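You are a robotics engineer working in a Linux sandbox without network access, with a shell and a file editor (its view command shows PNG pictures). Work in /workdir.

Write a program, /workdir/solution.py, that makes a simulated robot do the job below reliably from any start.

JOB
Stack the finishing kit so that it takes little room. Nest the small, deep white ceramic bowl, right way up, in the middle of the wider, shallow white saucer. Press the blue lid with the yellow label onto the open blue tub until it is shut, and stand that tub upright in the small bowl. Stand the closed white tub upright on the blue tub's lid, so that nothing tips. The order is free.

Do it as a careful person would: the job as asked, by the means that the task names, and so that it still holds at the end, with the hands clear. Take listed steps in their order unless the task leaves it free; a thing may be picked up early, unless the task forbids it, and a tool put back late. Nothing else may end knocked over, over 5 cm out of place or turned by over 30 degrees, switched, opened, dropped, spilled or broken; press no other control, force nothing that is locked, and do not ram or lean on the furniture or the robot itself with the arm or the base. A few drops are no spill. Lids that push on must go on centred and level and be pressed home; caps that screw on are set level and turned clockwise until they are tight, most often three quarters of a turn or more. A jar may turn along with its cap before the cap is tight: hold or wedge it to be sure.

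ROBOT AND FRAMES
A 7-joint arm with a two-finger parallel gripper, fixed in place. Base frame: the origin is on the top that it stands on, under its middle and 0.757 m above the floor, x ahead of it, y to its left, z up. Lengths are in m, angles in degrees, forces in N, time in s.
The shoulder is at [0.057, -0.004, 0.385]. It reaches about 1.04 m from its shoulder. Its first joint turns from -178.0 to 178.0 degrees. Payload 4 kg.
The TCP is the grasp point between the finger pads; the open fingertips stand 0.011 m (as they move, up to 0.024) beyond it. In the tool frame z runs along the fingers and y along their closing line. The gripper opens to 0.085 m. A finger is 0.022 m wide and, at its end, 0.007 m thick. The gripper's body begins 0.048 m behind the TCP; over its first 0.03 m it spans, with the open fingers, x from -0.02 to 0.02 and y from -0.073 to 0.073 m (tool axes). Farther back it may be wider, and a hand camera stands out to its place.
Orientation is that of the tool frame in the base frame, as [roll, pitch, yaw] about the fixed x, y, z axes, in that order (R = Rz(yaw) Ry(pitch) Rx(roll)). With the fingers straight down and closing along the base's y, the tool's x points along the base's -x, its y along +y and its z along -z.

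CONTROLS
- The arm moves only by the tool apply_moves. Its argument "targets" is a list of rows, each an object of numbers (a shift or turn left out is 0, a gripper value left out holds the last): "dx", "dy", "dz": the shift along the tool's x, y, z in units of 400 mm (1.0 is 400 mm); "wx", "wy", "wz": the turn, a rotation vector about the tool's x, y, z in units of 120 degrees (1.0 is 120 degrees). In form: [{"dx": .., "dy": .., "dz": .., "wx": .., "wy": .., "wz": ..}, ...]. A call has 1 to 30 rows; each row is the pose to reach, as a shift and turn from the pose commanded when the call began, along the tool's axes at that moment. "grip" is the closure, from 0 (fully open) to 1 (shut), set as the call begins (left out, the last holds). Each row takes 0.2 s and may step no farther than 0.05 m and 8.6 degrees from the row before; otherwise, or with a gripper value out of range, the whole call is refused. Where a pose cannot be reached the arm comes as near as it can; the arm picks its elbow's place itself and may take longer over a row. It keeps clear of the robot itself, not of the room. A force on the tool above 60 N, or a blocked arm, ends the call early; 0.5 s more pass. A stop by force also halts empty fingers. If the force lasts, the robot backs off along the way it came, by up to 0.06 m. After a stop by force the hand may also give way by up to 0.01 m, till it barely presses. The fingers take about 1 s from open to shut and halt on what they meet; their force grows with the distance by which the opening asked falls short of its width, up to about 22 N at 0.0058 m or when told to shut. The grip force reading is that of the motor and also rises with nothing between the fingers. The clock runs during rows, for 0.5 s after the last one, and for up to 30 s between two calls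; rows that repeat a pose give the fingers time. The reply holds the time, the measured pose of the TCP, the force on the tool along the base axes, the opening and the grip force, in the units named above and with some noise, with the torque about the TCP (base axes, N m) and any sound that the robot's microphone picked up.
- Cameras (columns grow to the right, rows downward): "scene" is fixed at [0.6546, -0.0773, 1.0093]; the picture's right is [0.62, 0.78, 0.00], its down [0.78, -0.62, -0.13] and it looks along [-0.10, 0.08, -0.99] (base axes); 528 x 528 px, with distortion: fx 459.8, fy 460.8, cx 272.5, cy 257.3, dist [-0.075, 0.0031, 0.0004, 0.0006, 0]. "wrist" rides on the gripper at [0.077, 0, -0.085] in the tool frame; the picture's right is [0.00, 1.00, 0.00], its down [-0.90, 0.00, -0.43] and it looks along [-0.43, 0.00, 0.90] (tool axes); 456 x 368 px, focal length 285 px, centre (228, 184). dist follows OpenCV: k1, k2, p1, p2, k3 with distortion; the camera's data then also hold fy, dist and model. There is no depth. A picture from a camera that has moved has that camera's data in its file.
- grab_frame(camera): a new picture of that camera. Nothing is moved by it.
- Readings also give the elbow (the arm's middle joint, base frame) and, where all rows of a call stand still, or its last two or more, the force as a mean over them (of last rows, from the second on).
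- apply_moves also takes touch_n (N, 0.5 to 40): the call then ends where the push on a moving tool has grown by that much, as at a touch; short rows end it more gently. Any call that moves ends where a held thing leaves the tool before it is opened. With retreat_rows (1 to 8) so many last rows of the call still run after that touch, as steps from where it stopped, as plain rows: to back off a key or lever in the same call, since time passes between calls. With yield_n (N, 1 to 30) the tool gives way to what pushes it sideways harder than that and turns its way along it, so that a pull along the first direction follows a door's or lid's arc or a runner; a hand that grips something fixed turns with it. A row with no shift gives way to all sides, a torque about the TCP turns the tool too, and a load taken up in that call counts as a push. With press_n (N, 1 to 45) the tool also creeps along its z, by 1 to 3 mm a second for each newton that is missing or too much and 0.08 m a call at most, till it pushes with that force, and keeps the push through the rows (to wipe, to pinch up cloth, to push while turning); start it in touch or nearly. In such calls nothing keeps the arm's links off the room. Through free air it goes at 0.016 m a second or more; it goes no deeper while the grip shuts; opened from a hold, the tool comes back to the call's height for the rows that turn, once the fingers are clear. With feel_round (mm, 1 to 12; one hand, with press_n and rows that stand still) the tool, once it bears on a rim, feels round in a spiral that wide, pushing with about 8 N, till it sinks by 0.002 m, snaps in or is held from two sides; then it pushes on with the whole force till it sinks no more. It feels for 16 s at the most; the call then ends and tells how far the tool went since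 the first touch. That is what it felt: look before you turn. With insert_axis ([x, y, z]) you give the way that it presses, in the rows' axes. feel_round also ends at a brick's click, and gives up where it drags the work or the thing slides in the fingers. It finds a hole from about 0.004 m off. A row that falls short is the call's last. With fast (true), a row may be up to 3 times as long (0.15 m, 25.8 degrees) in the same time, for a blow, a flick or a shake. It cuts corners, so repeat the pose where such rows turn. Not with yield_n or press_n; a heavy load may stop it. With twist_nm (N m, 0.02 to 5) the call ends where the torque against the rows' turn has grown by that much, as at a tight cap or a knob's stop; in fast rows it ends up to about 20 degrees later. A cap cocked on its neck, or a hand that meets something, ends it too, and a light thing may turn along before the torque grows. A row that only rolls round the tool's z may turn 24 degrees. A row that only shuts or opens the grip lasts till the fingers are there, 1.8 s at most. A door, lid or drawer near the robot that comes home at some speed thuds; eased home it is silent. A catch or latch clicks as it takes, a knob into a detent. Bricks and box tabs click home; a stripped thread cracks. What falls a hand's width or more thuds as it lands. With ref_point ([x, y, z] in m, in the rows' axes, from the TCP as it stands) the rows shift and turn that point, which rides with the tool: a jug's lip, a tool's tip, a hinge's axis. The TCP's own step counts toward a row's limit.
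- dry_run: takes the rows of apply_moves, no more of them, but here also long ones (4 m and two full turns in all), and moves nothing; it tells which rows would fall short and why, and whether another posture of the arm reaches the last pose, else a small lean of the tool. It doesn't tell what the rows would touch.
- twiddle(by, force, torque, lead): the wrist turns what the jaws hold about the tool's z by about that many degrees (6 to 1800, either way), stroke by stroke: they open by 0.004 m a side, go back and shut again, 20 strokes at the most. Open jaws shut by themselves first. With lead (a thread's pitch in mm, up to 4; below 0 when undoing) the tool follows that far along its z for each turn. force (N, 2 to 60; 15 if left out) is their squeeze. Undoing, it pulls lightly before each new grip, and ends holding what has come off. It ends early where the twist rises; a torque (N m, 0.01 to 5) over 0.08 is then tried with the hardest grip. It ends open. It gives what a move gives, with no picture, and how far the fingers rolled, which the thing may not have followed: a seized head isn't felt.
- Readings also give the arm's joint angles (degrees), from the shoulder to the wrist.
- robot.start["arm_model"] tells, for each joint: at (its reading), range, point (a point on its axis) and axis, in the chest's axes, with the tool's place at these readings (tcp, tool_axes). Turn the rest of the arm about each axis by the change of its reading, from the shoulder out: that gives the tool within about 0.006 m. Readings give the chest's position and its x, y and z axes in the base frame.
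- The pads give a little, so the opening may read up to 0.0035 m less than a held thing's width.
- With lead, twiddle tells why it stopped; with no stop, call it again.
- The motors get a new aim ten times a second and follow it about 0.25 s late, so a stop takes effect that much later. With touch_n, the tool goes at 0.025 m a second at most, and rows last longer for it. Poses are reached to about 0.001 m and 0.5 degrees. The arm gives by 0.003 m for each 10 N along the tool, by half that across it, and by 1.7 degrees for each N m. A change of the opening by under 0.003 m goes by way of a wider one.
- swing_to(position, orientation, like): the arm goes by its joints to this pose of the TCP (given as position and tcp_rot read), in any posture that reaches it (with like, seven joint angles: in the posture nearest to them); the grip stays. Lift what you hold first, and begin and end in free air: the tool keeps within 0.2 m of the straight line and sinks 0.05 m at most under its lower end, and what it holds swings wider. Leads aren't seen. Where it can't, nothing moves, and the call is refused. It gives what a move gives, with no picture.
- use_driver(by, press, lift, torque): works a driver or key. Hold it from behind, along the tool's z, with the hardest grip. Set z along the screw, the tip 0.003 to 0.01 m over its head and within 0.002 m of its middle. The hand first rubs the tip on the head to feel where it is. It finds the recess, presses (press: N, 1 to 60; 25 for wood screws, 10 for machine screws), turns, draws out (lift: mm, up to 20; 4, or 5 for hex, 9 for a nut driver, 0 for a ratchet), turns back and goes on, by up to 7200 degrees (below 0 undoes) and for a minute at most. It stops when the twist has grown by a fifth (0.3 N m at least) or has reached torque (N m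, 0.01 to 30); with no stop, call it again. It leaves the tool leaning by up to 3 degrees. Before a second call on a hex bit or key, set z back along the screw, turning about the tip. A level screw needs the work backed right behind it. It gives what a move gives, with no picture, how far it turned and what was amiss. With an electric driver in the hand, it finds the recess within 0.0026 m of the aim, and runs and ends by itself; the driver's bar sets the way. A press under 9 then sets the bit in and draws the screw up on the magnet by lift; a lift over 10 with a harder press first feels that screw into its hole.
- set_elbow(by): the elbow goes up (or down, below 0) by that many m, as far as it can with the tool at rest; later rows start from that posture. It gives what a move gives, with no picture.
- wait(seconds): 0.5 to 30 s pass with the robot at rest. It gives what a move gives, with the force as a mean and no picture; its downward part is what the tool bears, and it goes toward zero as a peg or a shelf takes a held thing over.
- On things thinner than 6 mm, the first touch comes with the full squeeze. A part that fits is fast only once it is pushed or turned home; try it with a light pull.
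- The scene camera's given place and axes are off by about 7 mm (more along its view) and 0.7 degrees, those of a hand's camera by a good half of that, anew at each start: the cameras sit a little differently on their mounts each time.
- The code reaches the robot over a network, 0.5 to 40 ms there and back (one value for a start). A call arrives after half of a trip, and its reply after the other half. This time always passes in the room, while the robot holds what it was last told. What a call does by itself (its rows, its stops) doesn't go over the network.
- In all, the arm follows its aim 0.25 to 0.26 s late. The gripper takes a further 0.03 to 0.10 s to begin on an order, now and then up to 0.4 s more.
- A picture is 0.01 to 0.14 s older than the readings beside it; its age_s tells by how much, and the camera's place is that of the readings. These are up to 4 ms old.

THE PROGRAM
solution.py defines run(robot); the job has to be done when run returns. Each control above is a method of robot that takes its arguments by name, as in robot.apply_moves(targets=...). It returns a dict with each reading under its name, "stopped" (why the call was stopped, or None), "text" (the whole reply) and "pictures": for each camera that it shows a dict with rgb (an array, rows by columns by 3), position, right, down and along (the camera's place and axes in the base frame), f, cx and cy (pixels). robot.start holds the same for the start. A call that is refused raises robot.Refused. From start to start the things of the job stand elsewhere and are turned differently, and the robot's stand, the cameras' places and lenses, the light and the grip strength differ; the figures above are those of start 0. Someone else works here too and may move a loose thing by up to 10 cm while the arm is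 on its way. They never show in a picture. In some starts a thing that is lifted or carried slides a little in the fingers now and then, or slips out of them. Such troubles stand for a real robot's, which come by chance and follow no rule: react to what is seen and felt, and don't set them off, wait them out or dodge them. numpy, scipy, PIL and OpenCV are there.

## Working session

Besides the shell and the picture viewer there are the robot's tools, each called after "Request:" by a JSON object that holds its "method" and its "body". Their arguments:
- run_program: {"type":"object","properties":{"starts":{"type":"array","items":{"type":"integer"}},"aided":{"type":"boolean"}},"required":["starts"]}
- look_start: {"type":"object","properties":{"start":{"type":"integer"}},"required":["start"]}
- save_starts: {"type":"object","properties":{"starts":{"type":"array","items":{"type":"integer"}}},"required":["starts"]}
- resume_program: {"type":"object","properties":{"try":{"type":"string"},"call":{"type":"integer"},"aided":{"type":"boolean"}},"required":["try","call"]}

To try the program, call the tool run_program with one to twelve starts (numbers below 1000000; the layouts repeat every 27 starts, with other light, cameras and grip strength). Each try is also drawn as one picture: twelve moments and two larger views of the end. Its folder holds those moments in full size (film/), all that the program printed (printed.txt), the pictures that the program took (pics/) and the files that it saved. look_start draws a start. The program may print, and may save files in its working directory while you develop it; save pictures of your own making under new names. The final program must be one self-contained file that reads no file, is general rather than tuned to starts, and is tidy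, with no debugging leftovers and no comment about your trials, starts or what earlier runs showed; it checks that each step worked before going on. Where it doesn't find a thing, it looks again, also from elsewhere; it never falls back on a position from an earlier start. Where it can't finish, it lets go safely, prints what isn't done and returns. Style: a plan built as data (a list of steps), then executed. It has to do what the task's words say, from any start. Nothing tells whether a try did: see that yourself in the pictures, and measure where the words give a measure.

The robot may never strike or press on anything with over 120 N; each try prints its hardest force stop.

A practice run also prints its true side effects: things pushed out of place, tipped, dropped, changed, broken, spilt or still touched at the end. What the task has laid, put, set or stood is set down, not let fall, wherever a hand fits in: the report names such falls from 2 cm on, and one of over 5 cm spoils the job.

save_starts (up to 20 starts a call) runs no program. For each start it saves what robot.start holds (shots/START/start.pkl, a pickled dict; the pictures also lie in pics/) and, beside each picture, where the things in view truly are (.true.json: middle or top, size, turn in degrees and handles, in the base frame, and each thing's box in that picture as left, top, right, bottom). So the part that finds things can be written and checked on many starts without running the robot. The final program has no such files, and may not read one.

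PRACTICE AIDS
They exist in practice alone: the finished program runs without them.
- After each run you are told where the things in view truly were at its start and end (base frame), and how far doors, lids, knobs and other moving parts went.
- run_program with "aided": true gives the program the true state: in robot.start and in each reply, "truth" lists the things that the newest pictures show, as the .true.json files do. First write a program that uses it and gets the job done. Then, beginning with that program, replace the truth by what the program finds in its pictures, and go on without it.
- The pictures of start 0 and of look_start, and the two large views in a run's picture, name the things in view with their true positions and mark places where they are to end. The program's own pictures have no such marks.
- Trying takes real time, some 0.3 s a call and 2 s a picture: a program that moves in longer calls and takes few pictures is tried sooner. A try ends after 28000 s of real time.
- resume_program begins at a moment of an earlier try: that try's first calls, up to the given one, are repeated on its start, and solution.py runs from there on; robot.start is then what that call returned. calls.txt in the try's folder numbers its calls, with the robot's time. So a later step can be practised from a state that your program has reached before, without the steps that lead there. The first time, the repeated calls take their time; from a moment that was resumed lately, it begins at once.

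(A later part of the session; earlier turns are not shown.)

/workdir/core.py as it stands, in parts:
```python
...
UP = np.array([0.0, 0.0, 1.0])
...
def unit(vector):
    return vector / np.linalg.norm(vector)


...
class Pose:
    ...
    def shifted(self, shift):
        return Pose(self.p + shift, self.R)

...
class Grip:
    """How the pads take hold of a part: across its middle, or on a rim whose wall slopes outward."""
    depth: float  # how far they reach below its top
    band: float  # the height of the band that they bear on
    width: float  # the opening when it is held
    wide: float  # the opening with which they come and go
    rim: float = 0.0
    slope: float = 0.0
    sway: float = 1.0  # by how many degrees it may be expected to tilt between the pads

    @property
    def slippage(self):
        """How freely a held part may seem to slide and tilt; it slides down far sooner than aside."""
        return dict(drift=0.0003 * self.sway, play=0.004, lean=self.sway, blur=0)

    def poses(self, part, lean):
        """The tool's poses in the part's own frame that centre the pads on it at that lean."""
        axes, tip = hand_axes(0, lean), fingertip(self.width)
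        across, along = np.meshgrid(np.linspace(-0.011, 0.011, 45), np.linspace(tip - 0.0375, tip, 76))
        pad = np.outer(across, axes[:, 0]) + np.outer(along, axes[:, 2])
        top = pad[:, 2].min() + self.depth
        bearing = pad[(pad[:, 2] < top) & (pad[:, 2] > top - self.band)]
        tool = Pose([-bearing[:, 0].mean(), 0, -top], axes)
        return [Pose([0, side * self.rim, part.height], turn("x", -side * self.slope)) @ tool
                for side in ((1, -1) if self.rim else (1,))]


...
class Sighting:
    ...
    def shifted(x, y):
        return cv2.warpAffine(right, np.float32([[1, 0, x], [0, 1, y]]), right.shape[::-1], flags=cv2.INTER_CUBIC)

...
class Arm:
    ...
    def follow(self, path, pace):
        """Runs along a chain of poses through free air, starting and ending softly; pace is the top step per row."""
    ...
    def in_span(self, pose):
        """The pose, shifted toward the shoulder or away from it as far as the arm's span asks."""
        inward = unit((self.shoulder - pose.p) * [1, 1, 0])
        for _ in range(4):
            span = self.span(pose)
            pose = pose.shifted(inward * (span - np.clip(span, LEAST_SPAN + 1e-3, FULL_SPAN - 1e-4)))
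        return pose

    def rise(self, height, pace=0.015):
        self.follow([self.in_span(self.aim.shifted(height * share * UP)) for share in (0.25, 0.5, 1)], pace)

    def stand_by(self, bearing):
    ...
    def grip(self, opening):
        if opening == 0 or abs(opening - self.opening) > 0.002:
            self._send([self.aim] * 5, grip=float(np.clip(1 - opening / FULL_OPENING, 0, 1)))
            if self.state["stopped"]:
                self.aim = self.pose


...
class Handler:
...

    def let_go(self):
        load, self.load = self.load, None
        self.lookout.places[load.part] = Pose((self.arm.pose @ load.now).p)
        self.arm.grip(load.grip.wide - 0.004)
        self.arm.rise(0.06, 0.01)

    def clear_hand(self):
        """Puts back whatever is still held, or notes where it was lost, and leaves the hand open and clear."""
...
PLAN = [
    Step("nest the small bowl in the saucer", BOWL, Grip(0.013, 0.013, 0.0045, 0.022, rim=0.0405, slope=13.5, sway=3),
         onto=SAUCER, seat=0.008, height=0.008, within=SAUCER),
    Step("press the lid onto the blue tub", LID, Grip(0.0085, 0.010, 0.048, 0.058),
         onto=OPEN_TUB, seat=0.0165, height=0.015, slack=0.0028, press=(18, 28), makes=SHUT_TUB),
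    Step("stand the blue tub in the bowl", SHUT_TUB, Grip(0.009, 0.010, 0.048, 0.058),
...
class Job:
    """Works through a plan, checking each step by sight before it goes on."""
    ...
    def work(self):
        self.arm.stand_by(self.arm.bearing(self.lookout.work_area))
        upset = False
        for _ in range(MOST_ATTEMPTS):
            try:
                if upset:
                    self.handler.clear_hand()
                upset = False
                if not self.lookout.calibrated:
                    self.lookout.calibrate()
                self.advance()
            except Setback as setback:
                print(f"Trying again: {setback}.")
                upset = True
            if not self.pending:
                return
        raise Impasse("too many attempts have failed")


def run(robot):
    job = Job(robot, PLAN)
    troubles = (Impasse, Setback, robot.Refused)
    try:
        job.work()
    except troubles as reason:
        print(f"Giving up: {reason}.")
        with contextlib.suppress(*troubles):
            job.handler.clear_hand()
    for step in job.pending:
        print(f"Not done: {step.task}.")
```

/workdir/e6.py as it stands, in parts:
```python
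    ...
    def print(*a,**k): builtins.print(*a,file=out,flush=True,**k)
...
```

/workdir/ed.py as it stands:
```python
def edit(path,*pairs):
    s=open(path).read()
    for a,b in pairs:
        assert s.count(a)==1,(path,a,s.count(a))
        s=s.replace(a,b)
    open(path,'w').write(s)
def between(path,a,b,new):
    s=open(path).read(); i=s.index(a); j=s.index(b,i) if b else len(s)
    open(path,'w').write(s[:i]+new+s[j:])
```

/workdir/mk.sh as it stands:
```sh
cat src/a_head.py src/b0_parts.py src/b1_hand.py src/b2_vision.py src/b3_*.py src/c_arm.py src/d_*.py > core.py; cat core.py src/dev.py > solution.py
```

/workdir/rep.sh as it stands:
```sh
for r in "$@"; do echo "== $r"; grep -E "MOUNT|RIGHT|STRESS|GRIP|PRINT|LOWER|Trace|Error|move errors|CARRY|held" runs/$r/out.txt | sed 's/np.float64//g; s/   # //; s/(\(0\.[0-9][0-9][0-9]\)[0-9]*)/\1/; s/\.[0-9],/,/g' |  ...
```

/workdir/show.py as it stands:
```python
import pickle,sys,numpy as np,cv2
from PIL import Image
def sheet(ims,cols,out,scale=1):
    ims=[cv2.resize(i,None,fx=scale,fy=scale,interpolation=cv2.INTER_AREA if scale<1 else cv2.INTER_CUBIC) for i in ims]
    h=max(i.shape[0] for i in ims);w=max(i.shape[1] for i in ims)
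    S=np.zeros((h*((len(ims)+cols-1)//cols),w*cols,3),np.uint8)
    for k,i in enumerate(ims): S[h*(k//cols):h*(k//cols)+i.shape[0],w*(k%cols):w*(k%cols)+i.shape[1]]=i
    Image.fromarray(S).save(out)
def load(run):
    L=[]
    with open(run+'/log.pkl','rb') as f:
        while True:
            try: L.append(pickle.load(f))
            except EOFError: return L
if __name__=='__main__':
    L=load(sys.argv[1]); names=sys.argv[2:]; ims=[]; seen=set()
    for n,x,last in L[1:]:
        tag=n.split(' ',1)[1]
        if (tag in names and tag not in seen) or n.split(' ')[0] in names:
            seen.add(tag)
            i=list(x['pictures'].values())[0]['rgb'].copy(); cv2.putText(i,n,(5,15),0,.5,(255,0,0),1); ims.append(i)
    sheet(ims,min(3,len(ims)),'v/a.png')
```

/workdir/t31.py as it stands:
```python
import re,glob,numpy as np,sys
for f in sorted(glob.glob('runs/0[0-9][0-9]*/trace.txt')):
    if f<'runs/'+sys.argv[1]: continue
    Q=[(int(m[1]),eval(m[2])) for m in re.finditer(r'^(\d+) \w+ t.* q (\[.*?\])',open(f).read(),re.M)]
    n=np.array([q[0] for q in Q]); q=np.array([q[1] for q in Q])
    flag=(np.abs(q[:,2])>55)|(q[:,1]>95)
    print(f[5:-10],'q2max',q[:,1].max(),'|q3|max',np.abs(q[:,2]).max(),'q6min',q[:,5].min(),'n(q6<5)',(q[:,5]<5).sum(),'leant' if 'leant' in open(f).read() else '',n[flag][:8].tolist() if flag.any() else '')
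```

Request:
{"method": "run_program", "body": {"starts": [163,167,168,170,172,175,176,178,182,184,186,187], "aided": true}}

```text
start 163: the program ran to its end; ended at 332 s after 207 calls; force stops 0; side effects: none; picture: runs/019_start163/film.png
truly, at the start (base frame, m): dip dish middle [0.756, 0.231, 0.012], turned -7.0 degrees; trinket dish middle [0.894, 0.177, 0.009], turned 86.0 degrees; flux tub middle [0.459, 0.518, 0.008], turned -158.0 degrees; flux tub lid middle [0.63, 0.37, 0.002], turned 90.0 degrees; amplifier volume knob middle [0.146, 0.462, 0.196], turned to 135.0 degrees (shut 0.0, open 270.0); amplifier gain knob middle [0.146, 0.4, 0.196], turned to 135.0 degrees (shut 0.0, open 270.0); input jack plug middle [0.148, 0.348, 0.196], turned 90.0 degrees; amplifier power switch middle [0.151, 0.525, 0.2], turned to -18.0 degrees (shut -18.0, open 18.0); practice amplifier middle [0.12, 0.44, 0.093], turned 90.0 degrees; white wax dauber middle [0.28, 0.545, 0.032], turned 90.0 degrees; microfibre cloth middle [0.322, 0.407, 0.0]; soldering heat knob middle [0.216, 0.647, 0.08], turned to 0.0 degrees (shut 0.0, open 270.0); grey oil dauber middle [0.34, 0.55, 0.032], turned 90.0 degrees; soldering station middle [0.19, 0.665, 0.035], turned 90.0 degrees; guitar lead middle [0.129, 0.201, 0.041]; guitar jack plug middle [0.326, 0.205, 0.007], turned 90.0 degrees
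truly, at the end (base frame, m): dip dish middle [0.895, 0.178, 0.02], turned -24.0 degrees; trinket dish middle [0.894, 0.177, 0.009], turned 86.0 degrees; wax tub lid middle [0.895, 0.179, 0.064], turned 165.0 degrees; guitar pick middle [0.612, 0.222, 0.001], turned 130.0 degrees
truly, parts that move: amplifier volume knob turns from 0 (shut) to 270 (open) degrees: 135 at the start, 135 to 135 on the way, 135 at the end; amplifier gain knob turns from 0 (shut) to 270 (open) degrees: 135 at the start, 135 to 135 on the way, 135 at the end; amplifier power switch turns from -18 (shut) to 18 (open) degrees: -18 at the start, -18 to -18 on the way, -18 at the end; soldering heat knob turns from 0 (shut) to 270 (open) degrees: 0 at the start, 0 to 0 on the way, 0 at the end; bass tailpiece stud turns from -720 (shut) to 720 (open) degrees: -0 at the start, -0 to -0 on the way, -0 at the end; tailpiece slides from -3 (shut) to 3 (open) mm: 0 at the start, 0 to 0 on the way, 0 at the end; treble tailpiece stud turns from -720 (shut) to 720 (open) degrees: -0 at the start, -0 to -0 on the way, -0 at the end

start 167: the program ran to its end; ended at 365 s after 238 calls; force stops 0; side effects: none; picture: runs/019_start167/film.png
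truly, at the start (base frame, m): dip dish middle [0.977, -0.071, 0.015], turned -93.0 degrees; trinket dish middle [0.598, -0.011, 0.012], turned 71.0 degrees; flux tub middle [0.736, 0.166, 0.011], turned 93.0 degrees; wax tub middle [0.38, 0.0, 0.014], turned 0.0 degrees; flux tub lid middle [0.67, 0.17, 0.005], turned 0.0 degrees; guitar pick middle [0.521, 0.188, 0.004], turned 40.0 degrees; wax tub lid middle [0.38, 0.0, 0.026], turned 0.0 degrees; guitar jack plug middle [0.505, 0.474, 0.01], turned 0.0 degrees; guitar volume knob middle [0.276, 0.52, 0.078], turned to 300.0 degrees (shut 0.0, open 300.0); rosewood offcut middle [0.69, 0.32, 0.004], turned -4.0 degrees; guitar strap middle [0.148, 0.309, 0.009]; guitar bass-cut knob middle [0.313, 0.559, 0.071], turned to 0.0 degrees (shut 0.0, open 300.0); electric guitar middle [-0.092, 0.467, 0.047], turned -5.0 degrees; notched straightedge middle [0.112, 0.279, 0.004], turned -15.0 degrees; guitar tone knob middle [0.253, 0.565, 0.074], turned to 300.0 degrees (shut 0.0, open 300.0)
truly, at the end (base frame, m): dip dish middle [0.597, -0.018, 0.023], turned -81.0 degrees; trinket dish middle [0.599, -0.016, 0.012], turned 69.0 degrees; wax tub lid middle [0.598, -0.018, 0.067], turned -37.0 degrees; guitar pick middle [0.521, 0.188, 0.004], turned 40.0 degrees; brown flux dauber middle [0.835, 0.165, 0.035], turned 0.0 degrees
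truly, parts that move: guitar volume knob turns from 0 (shut) to 300 (open) degrees: 300 at the start, 300 to 300 on the way, 300 at the end; guitar bass-cut knob turns from 0 (shut) to 300 (open) degrees: 0 at the start, 0 to 0 on the way, 0 at the end; guitar tone knob turns from 0 (shut) to 300 (open) degrees: 300 at the start, 300 to 300 on the way, 300 at the end
Trying again: a move ended early (stopped in row 7: the held thing left the tool; the commanded pose is now the measured one).

start 168: the program ran to its end; ended at 309 s after 205 calls; force stops 0; side effects: none; picture: runs/019_start168/film.png
truly, at the start (base frame, m): dip dish middle [0.948, -0.08, 0.015], turned -107.0 degrees; trinket dish middle [0.555, 0.031, 0.012], turned -56.0 degrees; flux tub middle [0.734, 0.23, 0.011], turned -9.0 degrees; wax tub middle [0.38, 0.0, 0.014], turned 0.0 degrees; flux tub lid middle [0.67, 0.17, 0.005], turned 0.0 degrees; wax tub lid middle [0.38, 0.0, 0.026], turned 0.0 degrees
truly, at the end (base frame, m): dip dish middle [0.555, 0.024, 0.023], turned -102.0 degrees; trinket dish middle [0.555, 0.025, 0.012], turned -58.0 degrees; wax tub lid middle [0.554, 0.024, 0.067], turned -17.0 degrees; guitar pick middle [0.521, 0.188, 0.004], turned 40.0 degrees; brown flux dauber middle [0.835, 0.165, 0.035], turned 0.0 degrees; rosewood offcut middle [0.69, 0.32, 0.004], turned -4.0 degrees
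truly, parts that move: tailpiece slides from -3 (shut) to 3 (open) mm: 0 at the start, 0 to 0 on the way, 0 at the end; soldering heat knob turns from 0 (shut) to 270 (open) degrees: 0 at the start, 0 to 0 on the way, 0 at the end; amplifier gain knob turns from 0 (shut) to 270 (open) degrees: 135 at the start, 135 to 135 on the way, 135 at the end

start 170: the program ran to its end; ended at 350 s after 219 calls; force stops 0; side effects: none; picture: runs/019_start170/film.png
truly, at the start (base frame, m): dip dish middle [0.79, 0.404, 0.012], turned -104.0 degrees; trinket dish middle [0.721, 0.219, 0.009], turned 123.0 degrees; flux tub middle [0.439, 0.538, 0.008], turned 152.0 degrees; wax tub middle [0.8, 0.08, 0.011], turned 90.0 degrees; flux tub lid middle [0.63, 0.37, 0.002], turned 90.0 degrees; amplifier gain knob middle [0.146, 0.4, 0.196], turned to 135.0 degrees (shut 0.0, open 270.0); amplifier volume knob middle [0.146, 0.462, 0.196], turned to 135.0 degrees (shut 0.0, open 270.0); microfibre cloth middle [0.322, 0.407, 0.0]; practice amplifier middle [0.12, 0.44, 0.093], turned 90.0 degrees; guitar jack plug middle [0.326, 0.205, 0.007], turned 90.0 degrees; rosewood offcut middle [0.48, 0.39, 0.001], turned 86.0 degrees; grey oil dauber middle [0.34, 0.55, 0.032], turned 90.0 degrees; white wax dauber middle [0.28, 0.545, 0.032], turned 90.0 degrees; guitar lead middle [0.129, 0.201, 0.041]; soldering heat knob middle [0.216, 0.647, 0.08], turned to 0.0 degrees (shut 0.0, open 270.0); soldering iron middle [0.382, 0.635, 0.031], turned 90.0 degrees
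truly, at the end (base frame, m): dip dish middle [0.722, 0.22, 0.02], turned -115.0 degrees; trinket dish middle [0.721, 0.219, 0.009], turned 123.0 degrees; flux tub lid middle [0.724, 0.22, 0.033], turned 66.0 degrees; wax tub lid middle [0.724, 0.219, 0.064], turned 163.0 degrees; guitar pick middle [0.612, 0.221, 0.001], turned 130.0 degrees; rosewood offcut middle [0.48, 0.39, 0.001], turned 86.0 degrees; brown flux dauber middle [0.635, 0.535, 0.032], turned 90.0 degrees; guitar jack plug middle [0.326, 0.205, 0.007], turned 90.0 degrees
truly, parts that move: amplifier gain knob turns from 0 (shut) to 270 (open) degrees: 135 at the start, 135 to 135 on the way, 135 at the end; amplifier volume knob turns from 0 (shut) to 270 (open) degrees: 135 at the start, 135 to 135 on the way, 135 at the end; soldering heat knob turns from 0 (shut) to 270 (open) degrees: 0 at the start, 0 to 0 on the way, 0 at the end; bass tailpiece stud turns from -720 (shut) to 720 (open) degrees: -0 at the start, -0 to -0 on the way, -0 at the end; tailpiece slides from -3 (shut) to 3 (open) mm: 0 at the start, 0 to 0 on the way, 0 at the end; treble tailpiece stud turns from -720 (shut) to 720 (open) degrees: -0 at the start, -0 to -0 on the way, -0 at the end; soldering power switch turns from -18 (shut) to 18 (open) degrees: -18 at the start, -18 to -18 on the way, -18 at the end; amplifier power switch turns from -18 (shut) to 18 (open) degrees: -18 at the start, -18 to -18 on the way, -18 at the end

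start 172: the program ran to its end; ended at 305 s after 198 calls; force stops 0; side effects: none; picture: runs/019_start172/film.png
truly, at the start (base frame, m): dip dish middle [0.91, -0.091, 0.015], turned -49.0 degrees; trinket dish middle [0.677, -0.023, 0.012], turned 77.0 degrees; flux tub middle [0.693, 0.23, 0.011], turned 169.0 degrees; flux tub lid middle [0.67, 0.17, 0.005], turned 0.0 degrees; wax tub lid middle [0.38, 0.0, 0.026], turned 0.0 degrees; guitar pick middle [0.521, 0.188, 0.004], turned 40.0 degrees
truly, at the end (base frame, m): dip dish middle [0.677, -0.021, 0.023], turned -57.0 degrees; trinket dish middle [0.677, -0.02, 0.012], turned 76.0 degrees; wax tub lid middle [0.678, -0.022, 0.067], turned 18.0 degrees; brown flux dauber middle [0.835, 0.165, 0.035], turned 0.0 degrees; guitar pick middle [0.521, 0.188, 0.004], turned 40.0 degrees; wiring jig middle [0.84, 0.25, 0.018], turned 8.0 degrees; rosewood offcut middle [0.69, 0.32, 0.004], turned -4.0 degrees
truly, parts that move: bass tailpiece stud turns from -720 (shut) to 720 (open) degrees: -0 at the start, -0 to -0 on the way, -0 at the end; tailpiece slides from -3 (shut) to 3 (open) mm: 0 at the start, 0 to 0 on the way, 0 at the end

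start 175: the program ran to its end; ended at 318 s after 199 calls; force stops 0; side effects: none; picture: runs/019_start175/film.png
truly, at the start (base frame, m): dip dish middle [0.913, -0.053, 0.015], turned -138.0 degrees; trinket dish middle [0.661, 0.04, 0.012], turned -59.0 degrees; flux tub middle [0.738, 0.241, 0.011], turned -31.0 degrees; flux tub lid middle [0.72, 0.17, 0.005], turned 0.0 degrees; wax tub lid middle [0.43, 0.0, 0.026], turned 0.0 degrees; guitar pick middle [0.571, 0.188, 0.004], turned 40.0 degrees
truly, at the end (base frame, m): dip dish middle [0.66, 0.034, 0.023], turned -123.0 degrees; trinket dish middle [0.661, 0.035, 0.012], turned -58.0 degrees; flux tub lid middle [0.66, 0.036, 0.036], turned -41.0 degrees; wax tub lid middle [0.66, 0.036, 0.067], turned 3.0 degrees; guitar pick middle [0.571, 0.188, 0.004], turned 40.0 degrees; brown flux dauber middle [0.885, 0.165, 0.035], turned 0.0 degrees; rosewood offcut middle [0.74, 0.32, 0.004], turned -4.0 degrees; wiring jig middle [0.89, 0.25, 0.018], turned 8.0 degrees
truly, parts that move: amplifier gain knob turns from 0 (shut) to 270 (open) degrees: 135 at the start, 135 to 135 on the way, 135 at the end

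start 176: the program ran to its end; ended at 314 s after 202 calls; force stops 0; side effects: none; picture: runs/019_start176/film.png
truly, at the start (base frame, m): dip dish middle [0.844, 0.008, 0.015], turned 5.0 degrees; trinket dish middle [0.699, 0.025, 0.012], turned 128.0 degrees; flux tub middle [0.874, 0.242, 0.011], turned -85.0 degrees; wax tub middle [0.58, 0.0, 0.014], turned 0.0 degrees; flux tub lid middle [0.87, 0.17, 0.005], turned 0.0 degrees; bass tailpiece stud middle [0.448, 0.398, 0.079], turned to -0.0 degrees (shut -720.0, open 720.0); tailpiece middle [0.452, 0.44, 0.076], slid to 0.0 (shut -0.003, open 0.003); treble tailpiece stud middle [0.455, 0.482, 0.079], turned to -0.0 degrees (shut -720.0, open 720.0); electric guitar middle [0.108, 0.467, 0.047], turned -5.0 degrees; guitar volume knob middle [0.476, 0.52, 0.078], turned to 300.0 degrees (shut 0.0, open 300.0); guitar strap middle [0.348, 0.309, 0.009]; notched straightedge middle [0.312, 0.279, 0.004], turned -15.0 degrees; guitar tone knob middle [0.453, 0.565, 0.074], turned to 300.0 degrees (shut 0.0, open 300.0); guitar bass-cut knob middle [0.513, 0.559, 0.071], turned to 0.0 degrees (shut 0.0, open 300.0); capo middle [0.193, 0.277, 0.011], turned -15.0 degrees; capo lever middle [0.192, 0.273, 0.01], turned to -0.0 degrees (shut 0.0, open 25.0)
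truly, at the end (base frame, m): dip dish middle [0.668, -0.065, 0.023], turned 17.0 degrees; trinket dish middle [0.668, -0.064, 0.012], turned 125.0 degrees; flux tub lid middle [0.668, -0.065, 0.036], turned -60.0 degrees; wax tub lid middle [0.669, -0.066, 0.067], turned 24.0 degrees; guitar pick middle [0.721, 0.188, 0.004], turned 40.0 degrees
truly, parts that move: bass tailpiece stud turns from -720 (shut) to 720 (open) degrees: -0 at the start, -0 to -0 on the way, -0 at the end; tailpiece slides from -3 (shut) to 3 (open) mm: 0 at the start, 0 to 0 on the way, 0 at the end; treble tailpiece stud turns from -720 (shut) to 720 (open) degrees: -0 at the start, -0 to -0 on the way, -0 at the end; guitar volume knob turns from 0 (shut) to 300 (open) degrees: 300 at the start, 300 to 300 on the way, 300 at the end; guitar tone knob turns from 0 (shut) to 300 (open) degrees: 300 at the start, 300 to 300 on the way, 300 at the end; guitar bass-cut knob turns from 0 (shut) to 300 (open) degrees: 0 at the start, 0 to 0 on the way, 0 at the end; capo lever turns from 0 (shut) to 25 (open) degrees: -0 at the start, -0 to -0 on the way, -0 at the end

start 178: the program ran to its end; ended at 311 s after 199 calls; force stops 0; side effects: none; picture: runs/019_start178/film.png
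truly, at the start (base frame, m): dip dish middle [0.971, -0.089, 0.015], turned 67.0 degrees; trinket dish middle [0.625, -0.068, 0.012], turned 176.0 degrees; flux tub middle [0.658, 0.238, 0.011], turned 37.0 degrees; wax tub middle [0.43, 0.0, 0.014], turned 0.0 degrees; flux tub lid middle [0.72, 0.17, 0.005], turned 0.0 degrees; guitar pick middle [0.571, 0.188, 0.004], turned 40.0 degrees; wax tub lid middle [0.43, 0.0, 0.026], turned 0.0 degrees; rosewood offcut middle [0.74, 0.32, 0.004], turned -4.0 degrees; brown flux dauber middle [0.885, 0.165, 0.035], turned 0.0 degrees; guitar jack plug middle [0.555, 0.474, 0.01], turned 0.0 degrees; tailpiece middle [0.302, 0.44, 0.076], slid to 0.0 (shut -0.003, open 0.003); wiring jig middle [0.89, 0.25, 0.018], turned 8.0 degrees
truly, at the end (base frame, m): dip dish middle [0.625, -0.073, 0.023], turned 76.0 degrees; trinket dish middle [0.625, -0.073, 0.012], turned 174.0 degrees; flux tub lid middle [0.625, -0.074, 0.036], turned -21.0 degrees; wax tub lid middle [0.626, -0.073, 0.067], turned -8.0 degrees; guitar pick middle [0.571, 0.188, 0.004], turned 40.0 degrees
truly, parts that move: tailpiece slides from -3 (shut) to 3 (open) mm: 0 at the start, 0 to 0 on the way, 0 at the end; guitar volume knob turns from 0 (shut) to 300 (open) degrees: 300 at the start, 300 to 300 on the way, 300 at the end; guitar bass-cut knob turns from 0 (shut) to 300 (open) degrees: 0 at the start, 0 to 0 on the way, 0 at the end

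start 182: the program ran to its end; ended at 307 s after 193 calls; force stops 0; side effects: none; picture: runs/019_start182/film.png
truly, at the start (base frame, m): dip dish middle [0.963, -0.016, 0.015], turned 92.0 degrees; trinket dish middle [0.695, -0.072, 0.012], turned 170.0 degrees; flux tub middle [0.713, 0.239, 0.011], turned 45.0 degrees; flux tub lid middle [0.67, 0.17, 0.005], turned 0.0 degrees; wax tub lid middle [0.38, 0.0, 0.026], turned 0.0 degrees
truly, at the end (base frame, m): dip dish middle [0.695, -0.075, 0.023], turned 100.0 degrees; trinket dish middle [0.695, -0.072, 0.012], turned 170.0 degrees; wax tub lid middle [0.696, -0.076, 0.067], turned 13.0 degrees; brown flux dauber middle [0.835, 0.165, 0.035], turned 0.0 degrees; guitar pick middle [0.521, 0.188, 0.004], turned 40.0 degrees
truly, parts that move: bass tailpiece stud turns from -720 (shut) to 720 (open) degrees: -0 at the start, -0 to -0 on the way, -0 at the end; tailpiece slides from -3 (shut) to 3 (open) mm: 0 at the start, 0 to 0 on the way, 0 at the end

start 184: the program ran to its end; ended at 306 s after 189 calls; force stops 0; side effects: none; picture: runs/019_start184/film.png
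truly, at the start (base frame, m): dip dish middle [0.785, -0.114, 0.015], turned 167.0 degrees; trinket dish middle [0.632, 0.044, 0.012], turned -32.0 degrees; flux tub middle [0.836, 0.159, 0.011], turned 91.0 degrees; wax tub middle [0.48, 0.0, 0.014], turned 0.0 degrees; flux tub lid middle [0.77, 0.17, 0.005], turned 0.0 degrees; wax tub lid middle [0.48, 0.0, 0.026], turned 0.0 degrees; bass tailpiece stud middle [0.348, 0.398, 0.079], turned to -0.0 degrees (shut -720.0, open 720.0); guitar strap middle [0.248, 0.309, 0.009]; notched straightedge middle [0.212, 0.279, 0.004], turned -15.0 degrees; tailpiece middle [0.352, 0.44, 0.076], slid to 0.0 (shut -0.003, open 0.003); guitar pick middle [0.621, 0.188, 0.004], turned 40.0 degrees; treble tailpiece stud middle [0.355, 0.482, 0.079], turned to -0.0 degrees (shut -720.0, open 720.0); electric guitar middle [0.008, 0.467, 0.047], turned -5.0 degrees; guitar volume knob middle [0.376, 0.52, 0.078], turned to 300.0 degrees (shut 0.0, open 300.0); guitar bass-cut knob middle [0.413, 0.559, 0.071], turned to 0.0 degrees (shut 0.0, open 300.0); guitar jack plug middle [0.605, 0.474, 0.01], turned 0.0 degrees
truly, at the end (base frame, m): dip dish middle [0.632, 0.048, 0.023], turned 171.0 degrees; trinket dish middle [0.631, 0.048, 0.012], turned -32.0 degrees; wax tub lid middle [0.633, 0.048, 0.067], turned 5.0 degrees; guitar pick middle [0.621, 0.188, 0.004], turned 40.0 degrees; brown flux dauber middle [0.935, 0.165, 0.035], turned 0.0 degrees; rosewood offcut middle [0.79, 0.32, 0.004], turned -4.0 degrees
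truly, parts that move: bass tailpiece stud turns from -720 (shut) to 720 (open) degrees: -0 at the start, -0 to -0 on the way, -0 at the end; tailpiece slides from -3 (shut) to 3 (open) mm: 0 at the start, 0 to 0 on the way, 0 at the end; treble tailpiece stud turns from -720 (shut) to 720 (open) degrees: -0 at the start, -0 to -0 on the way, -0 at the end; guitar volume knob turns from 0 (shut) to 300 (open) degrees: 300 at the start, 300 to 300 on the way, 300 at the end; guitar bass-cut knob turns from 0 (shut) to 300 (open) degrees: 0 at the start, 0 to 0 on the way, 0 at the end

start 186: the program ran to its end; ended at 316 s after 196 calls; force stops 0; side effects: none; picture: runs/019_start186/film.png
truly, at the start (base frame, m): dip dish middle [0.767, -0.054, 0.015], turned -117.0 degrees; trinket dish middle [0.613, 0.037, 0.012], turned 105.0 degrees; flux tub middle [0.84, 0.214, 0.011], turned -20.0 degrees; wax tub middle [0.48, 0.0, 0.014], turned 0.0 degrees; flux tub lid middle [0.77, 0.17, 0.005], turned 0.0 degrees; wax tub lid middle [0.48, 0.0, 0.026], turned 0.0 degrees; guitar pick middle [0.621, 0.188, 0.004], turned 40.0 degrees
truly, at the end (base frame, m): dip dish middle [0.615, 0.031, 0.023], turned -108.0 degrees; trinket dish middle [0.613, 0.033, 0.012], turned 105.0 degrees; flux tub lid middle [0.616, 0.03, 0.036], turned -8.0 degrees; wax tub lid middle [0.617, 0.03, 0.067], turned 3.0 degrees; guitar pick middle [0.621, 0.188, 0.004], turned 40.0 degrees; brown flux dauber middle [0.935, 0.165, 0.035], turned 0.0 degrees
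truly, parts that move: bass tailpiece stud turns from -720 (shut) to 720 (open) degrees: -0 at the start, -0 to -0 on the way, -0 at the end; tailpiece slides from -3 (shut) to 3 (open) mm: 0 at the start, 0 to 0 on the way, 0 at the end; treble tailpiece stud turns from -720 (shut) to 720 (open) degrees: -0 at the start, -0 to -0 on the way, -0 at the end

start 187: the program ran to its end; ended at 302 s after 192 calls; force stops 0; side effects: none; picture: runs/019_start187/film.png
truly, at the start (base frame, m): dip dish middle [0.884, -0.013, 0.015], turned -43.0 degrees; trinket dish middle [0.628, 0.012, 0.012], turned 124.0 degrees; flux tub middle [0.718, 0.242, 0.011], turned 40.0 degrees; flux tub lid middle [0.77, 0.17, 0.005], turned 0.0 degrees; wax tub lid middle [0.48, 0.0, 0.026], turned 0.0 degrees; guitar pick middle [0.621, 0.188, 0.004], turned 40.0 degrees
truly, at the end (base frame, m): dip dish middle [0.63, 0.005, 0.023], turned -33.0 degrees; trinket dish middle [0.629, 0.006, 0.012], turned 123.0 degrees; flux tub lid middle [0.632, 0.004, 0.036], turned -3.0 degrees; wax tub lid middle [0.633, 0.004, 0.067], turned -50.0 degrees; guitar pick middle [0.621, 0.188, 0.004], turned 40.0 degrees; brown flux dauber middle [0.935, 0.165, 0.035], turned 0.0 degrees
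truly, parts that move: bass tailpiece stud turns from -720 (shut) to 720 (open) degrees: -0 at the start, -0 to -0 on the way, -0 at the end; tailpiece slides from -3 (shut) to 3 (open) mm: 0 at the start, 0 to 0 on the way, 0 at the end; treble tailpiece stud turns from -720 (shut) to 720 (open) degrees: -0 at the start, -0 to -0 on the way, -0 at the end
```

```bash
cd /workdir && export OMP_NUM_THREADS=1 OPENBLAS_NUM_THREADS=1 && W=120 sh rep.sh $(ls runs | grep ^019) | grep -E "LOWER|held|PRINT" | awk '{print}' | grep -E "PRINT|held" | awk 'NR%4==1' | head -14; python3 t31.py 019 | awk '{print $3,$5,$7}' | tr '\n' ';'; python3 - <<'E'
from show import *
L=load('runs/019_start168')
for n,x,last in L[1:]:
    if 'peek saucer' in n:
        print(n,[ (t['name'],t['centre']) for t in x['truth'] if 'dish' in t['name']]); print(last.keys(), list(last['pictures']), [ (t['name'],t['centre']) for t in last.get('truth',[]) if 'dish' in t['name']])
E
grep -A9 -m1 "peek saucer" runs/019_start168/trace.txt | cut -c1-170
```

```text
63 held [-0, -0, 0.2] turned [-1.2 -2.9  0.1] err [-2, -0, -0.5] tt 1
195 held [-0, -0, -0.1] turned [-1.2 -0.7  0. ] err [-0, -0, 0.3] tt 0
117 held [-0, -0, 1.4] turned [ 0.2  0.3 -0. ] err [1, 0, -1.0] tt 0
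75 held [-0, -0, 0.3] turned [-2.7 -0.2 -0. ] err [-0, 2, -0.6] tt 1
65 held [-0, -0, -0.3] turned [-0.9 -3.2  0. ] err [0, 0, -0.3] tt 1
131 held [-0, -0, 0.1] turned [0.5 2.4 0. ] err [-0, -0, -0.2] tt 1
107 held [-0, 0, 0.2] turned [ 0.4 -0.3  0. ] err [-1, 0, -0.5] tt 0
105 held [0, -0, 1.1] turned [ 0.1  0.3 -0. ] err [0, -0, -0.3] tt 0
70 held [-0, 0, 1.8] turned [-0.7 -0.1  0. ] err [-0, -0, -1.0] tt 2
68 held [-0, -0, 0.2] turned [-2.5 -1.1 -0.1] err [-0, 0, -0.3] tt 1
187 held [0, -0, 0.3] turned [-0.1  0.2  0. ] err [-1, -0, -0.3] tt 0
182 held [0, -0, 0.1] turned [-0.1  0.4  0. ] err [-1, 0, -0.2] tt 0
177 held [0, -0, -0.2] turned [-0.2  0.1  0. ] err [-1, 1, -0.2] tt 0
148 held [-0, -0, 0.3] turned [-0.1 -0.  -0. ] err [-1, 1, -0.6] tt 0
91 71 -66;87 43 -59;88 43 -60;84 49 -50;83 53 -60;84 57 -49;89 50 -18;88 56 -51;87 43 -58;83 56 -42;84 56 -41;84 67 -41;75 peek saucer [('dip dish', [0.503, 0.036, 0.059]), ('trinket dish', [0.555, 0.031, 0.012])]
dict_keys(['stopped', 'text', 'clock', 'position', 'tcp_rot', 'wrist_force', 'mean force', 'ft_torque', 'grip_width', 'finger_force', 'joint angles', 'elbow', "joints allow a turn about the tool's z of", 'chest position', 'chest axes', 'truth', 'pictures']) [] [('dip dish', [0.503, 0.036, 0.059]), ('trinket dish', [0.555, 0.031, 0.012])]
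75 pic wrist peek saucer
   # 75 w peek small bowl [502.4, 38.0, 43.5] tilt 2.3 err [-0.8, 2.6, -0.5] tt 1 [(1.0, 0.62), (1.0, 0.65)]
   # 75 peek find_again saucer [553.4, 31.9, 0.1] tilt 0.0 err [-1.6, 0.9, 0.1] tt 0 [(1.0, 0.61)]
   # 75 held [-0.6, -0.5, 0.3] turned [-2.7 -0.2 -0. ] err [-0.8, 2.7, -0.6] tt 1
76 apply t116.2 [0.5425, -0.0138, 0.0854] F [0.2, -0.6, -0.9] w 0.0055  q [-20, 50, -10, 128, 21, -28, -16] 
77 apply t120.0 [0.5433, -0.0147, 0.0503] F [0.0, -0.8, 0.7] w 0.0055 {'touch_n': 2} q [-19, 56, -8, 127, 20, -33, -15] ['stopped in row 16: the force on the tool changed
   # 77 LOWER True (np.float64(0.04228455949745181), 2) off seat [0.9, -1.0, 0.7] snap False
78 apply t121.7 [0.5431, -0.015, 0.0509] F [1.6, 0.1, 2.3] w 0.0174 {'grip': 0.79} q [-19, 56, -8, 127, 20, -33, -15] 
79 apply t124.8 [0.5424, -0.0148, 0.1101] F [0.2, 0.4, -0.6] w 0.0182  q [-21, 46, -12, 128, 22, -24, -18] 
80 apply t126.6 [0.5179, 0.0503, 0.2165] F [0.6, -0.2, -0.5] w 0.0182  q [1, 24, -6, 122, 16, 12, -19] 
```

```bash
cd /workdir && python3 - <<'E'
from ed import *
edit('src/d_1_handler.py',('''        self.arm.grip(load.grip.wide - 0.004)
        self.arm.rise(0.06, 0.01)
''','''        self.arm.grip(load.grip.width + 0.007)
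        closing = self.arm.aim.R[:, 1]
        self.arm.rise(0.06, 0.01, unit(UP - closing[2] * closing))
'''),
('''    def let_go(self):
''','''    def let_go(self):
        """Opens the fingers a little and draws them up along the walls that they held."""
'''))
edit('src/c_arm.py',('''    def rise(self, height, pace=0.015):
        self.follow([self.in_span(self.aim.shifted(height * share * UP)) for share in (0.25, 0.5, 1)], pace)
''','''    def rise(self, height, pace=0.015, axis=UP):
        self.follow([self.in_span(self.aim.shifted(height * share * axis)) for share in (0.25, 0.5, 1)], pace)
'''))
edit('src/b1_hand.py',("    wide: float  # the opening with which they come and go","    wide: float  # the opening with which they come"))
edit('src/d_2_plan.py',("            except Setback as setback:","            except (Setback, self.arm.robot.Refused) as setback:"))
between('src/d_2_plan.py','def run(robot):',None,'''def run(robot):
    job = Job(robot, PLAN)
    try:
        job.work()
    except Exception as reason:  # whatever ends the work, the hand still has to let go safely
        print(f"Giving up: {reason}.")
        with contextlib.suppress(Setback, robot.Refused):
            job.handler.clear_hand()
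    for step in job.pending:
        print(f"Not done: {step.task}.")
''')
E
sh mk.sh; awk 'length>120{print NR": "$0}' core.py; python3 -m pyflakes core.py; python3 -m pycodestyle --max-line-length=120 core.py 2>&1 | head -30; wc -l core.py
```

```text
429:         values = least_squares(lambda v: np.r_[soften(np.concatenate(missed(v))), v], values, x_scale="jac", max_nfev=30).x
521:     return 600 * (view - cv2.GaussianBlur(view, (0, 0), 2.5)) * clear, cv2.erode(clear.astype(np.uint8), np.ones((9, 9))) > 0
711:         self._take(routes[min((bend for bend in routes if bend == 0 or all(map(self.reaches, routes[bend]))), key=cost)], 0.025)
725:         """Goes up, then by the joints to that bearing, into the posture with the elbow up and the wrist in mid-range."""
757: # Views for calibrating the hand camera: distance, lean, heading off the bearing, roll, and the lid's place in the picture.
872:         """Finds how the hand camera sits on its mount, and the level of the bench, by viewing the lid from all sides."""
1002:         if arm.lower((arm.aim.p - grip_pose(0).p) @ axis, 3, axis=axis) and (arm.pose.p - grip_pose(0).p) @ axis > 0.002:
1028:         """Measures in one picture how the held part sits in the fingers, and gives the pose of what it is to go onto."""
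1059:         """Lowers the held part onto its seat and presses it if need be; if it does not go home, lifts it clear again."""
1085:             crowded = any(apart(spot, pose.p) < other.radius + 0.05 for other, pose in places.items() if other is not part)
1089:         return min((centre + reach * outward for reach in np.arange(0, 0.17, 0.02) for outward in AROUND[::4]), key=cost)
python3.13: No module named pycodestyle
1250 core.py
python3.13: No module named pyflakes
```

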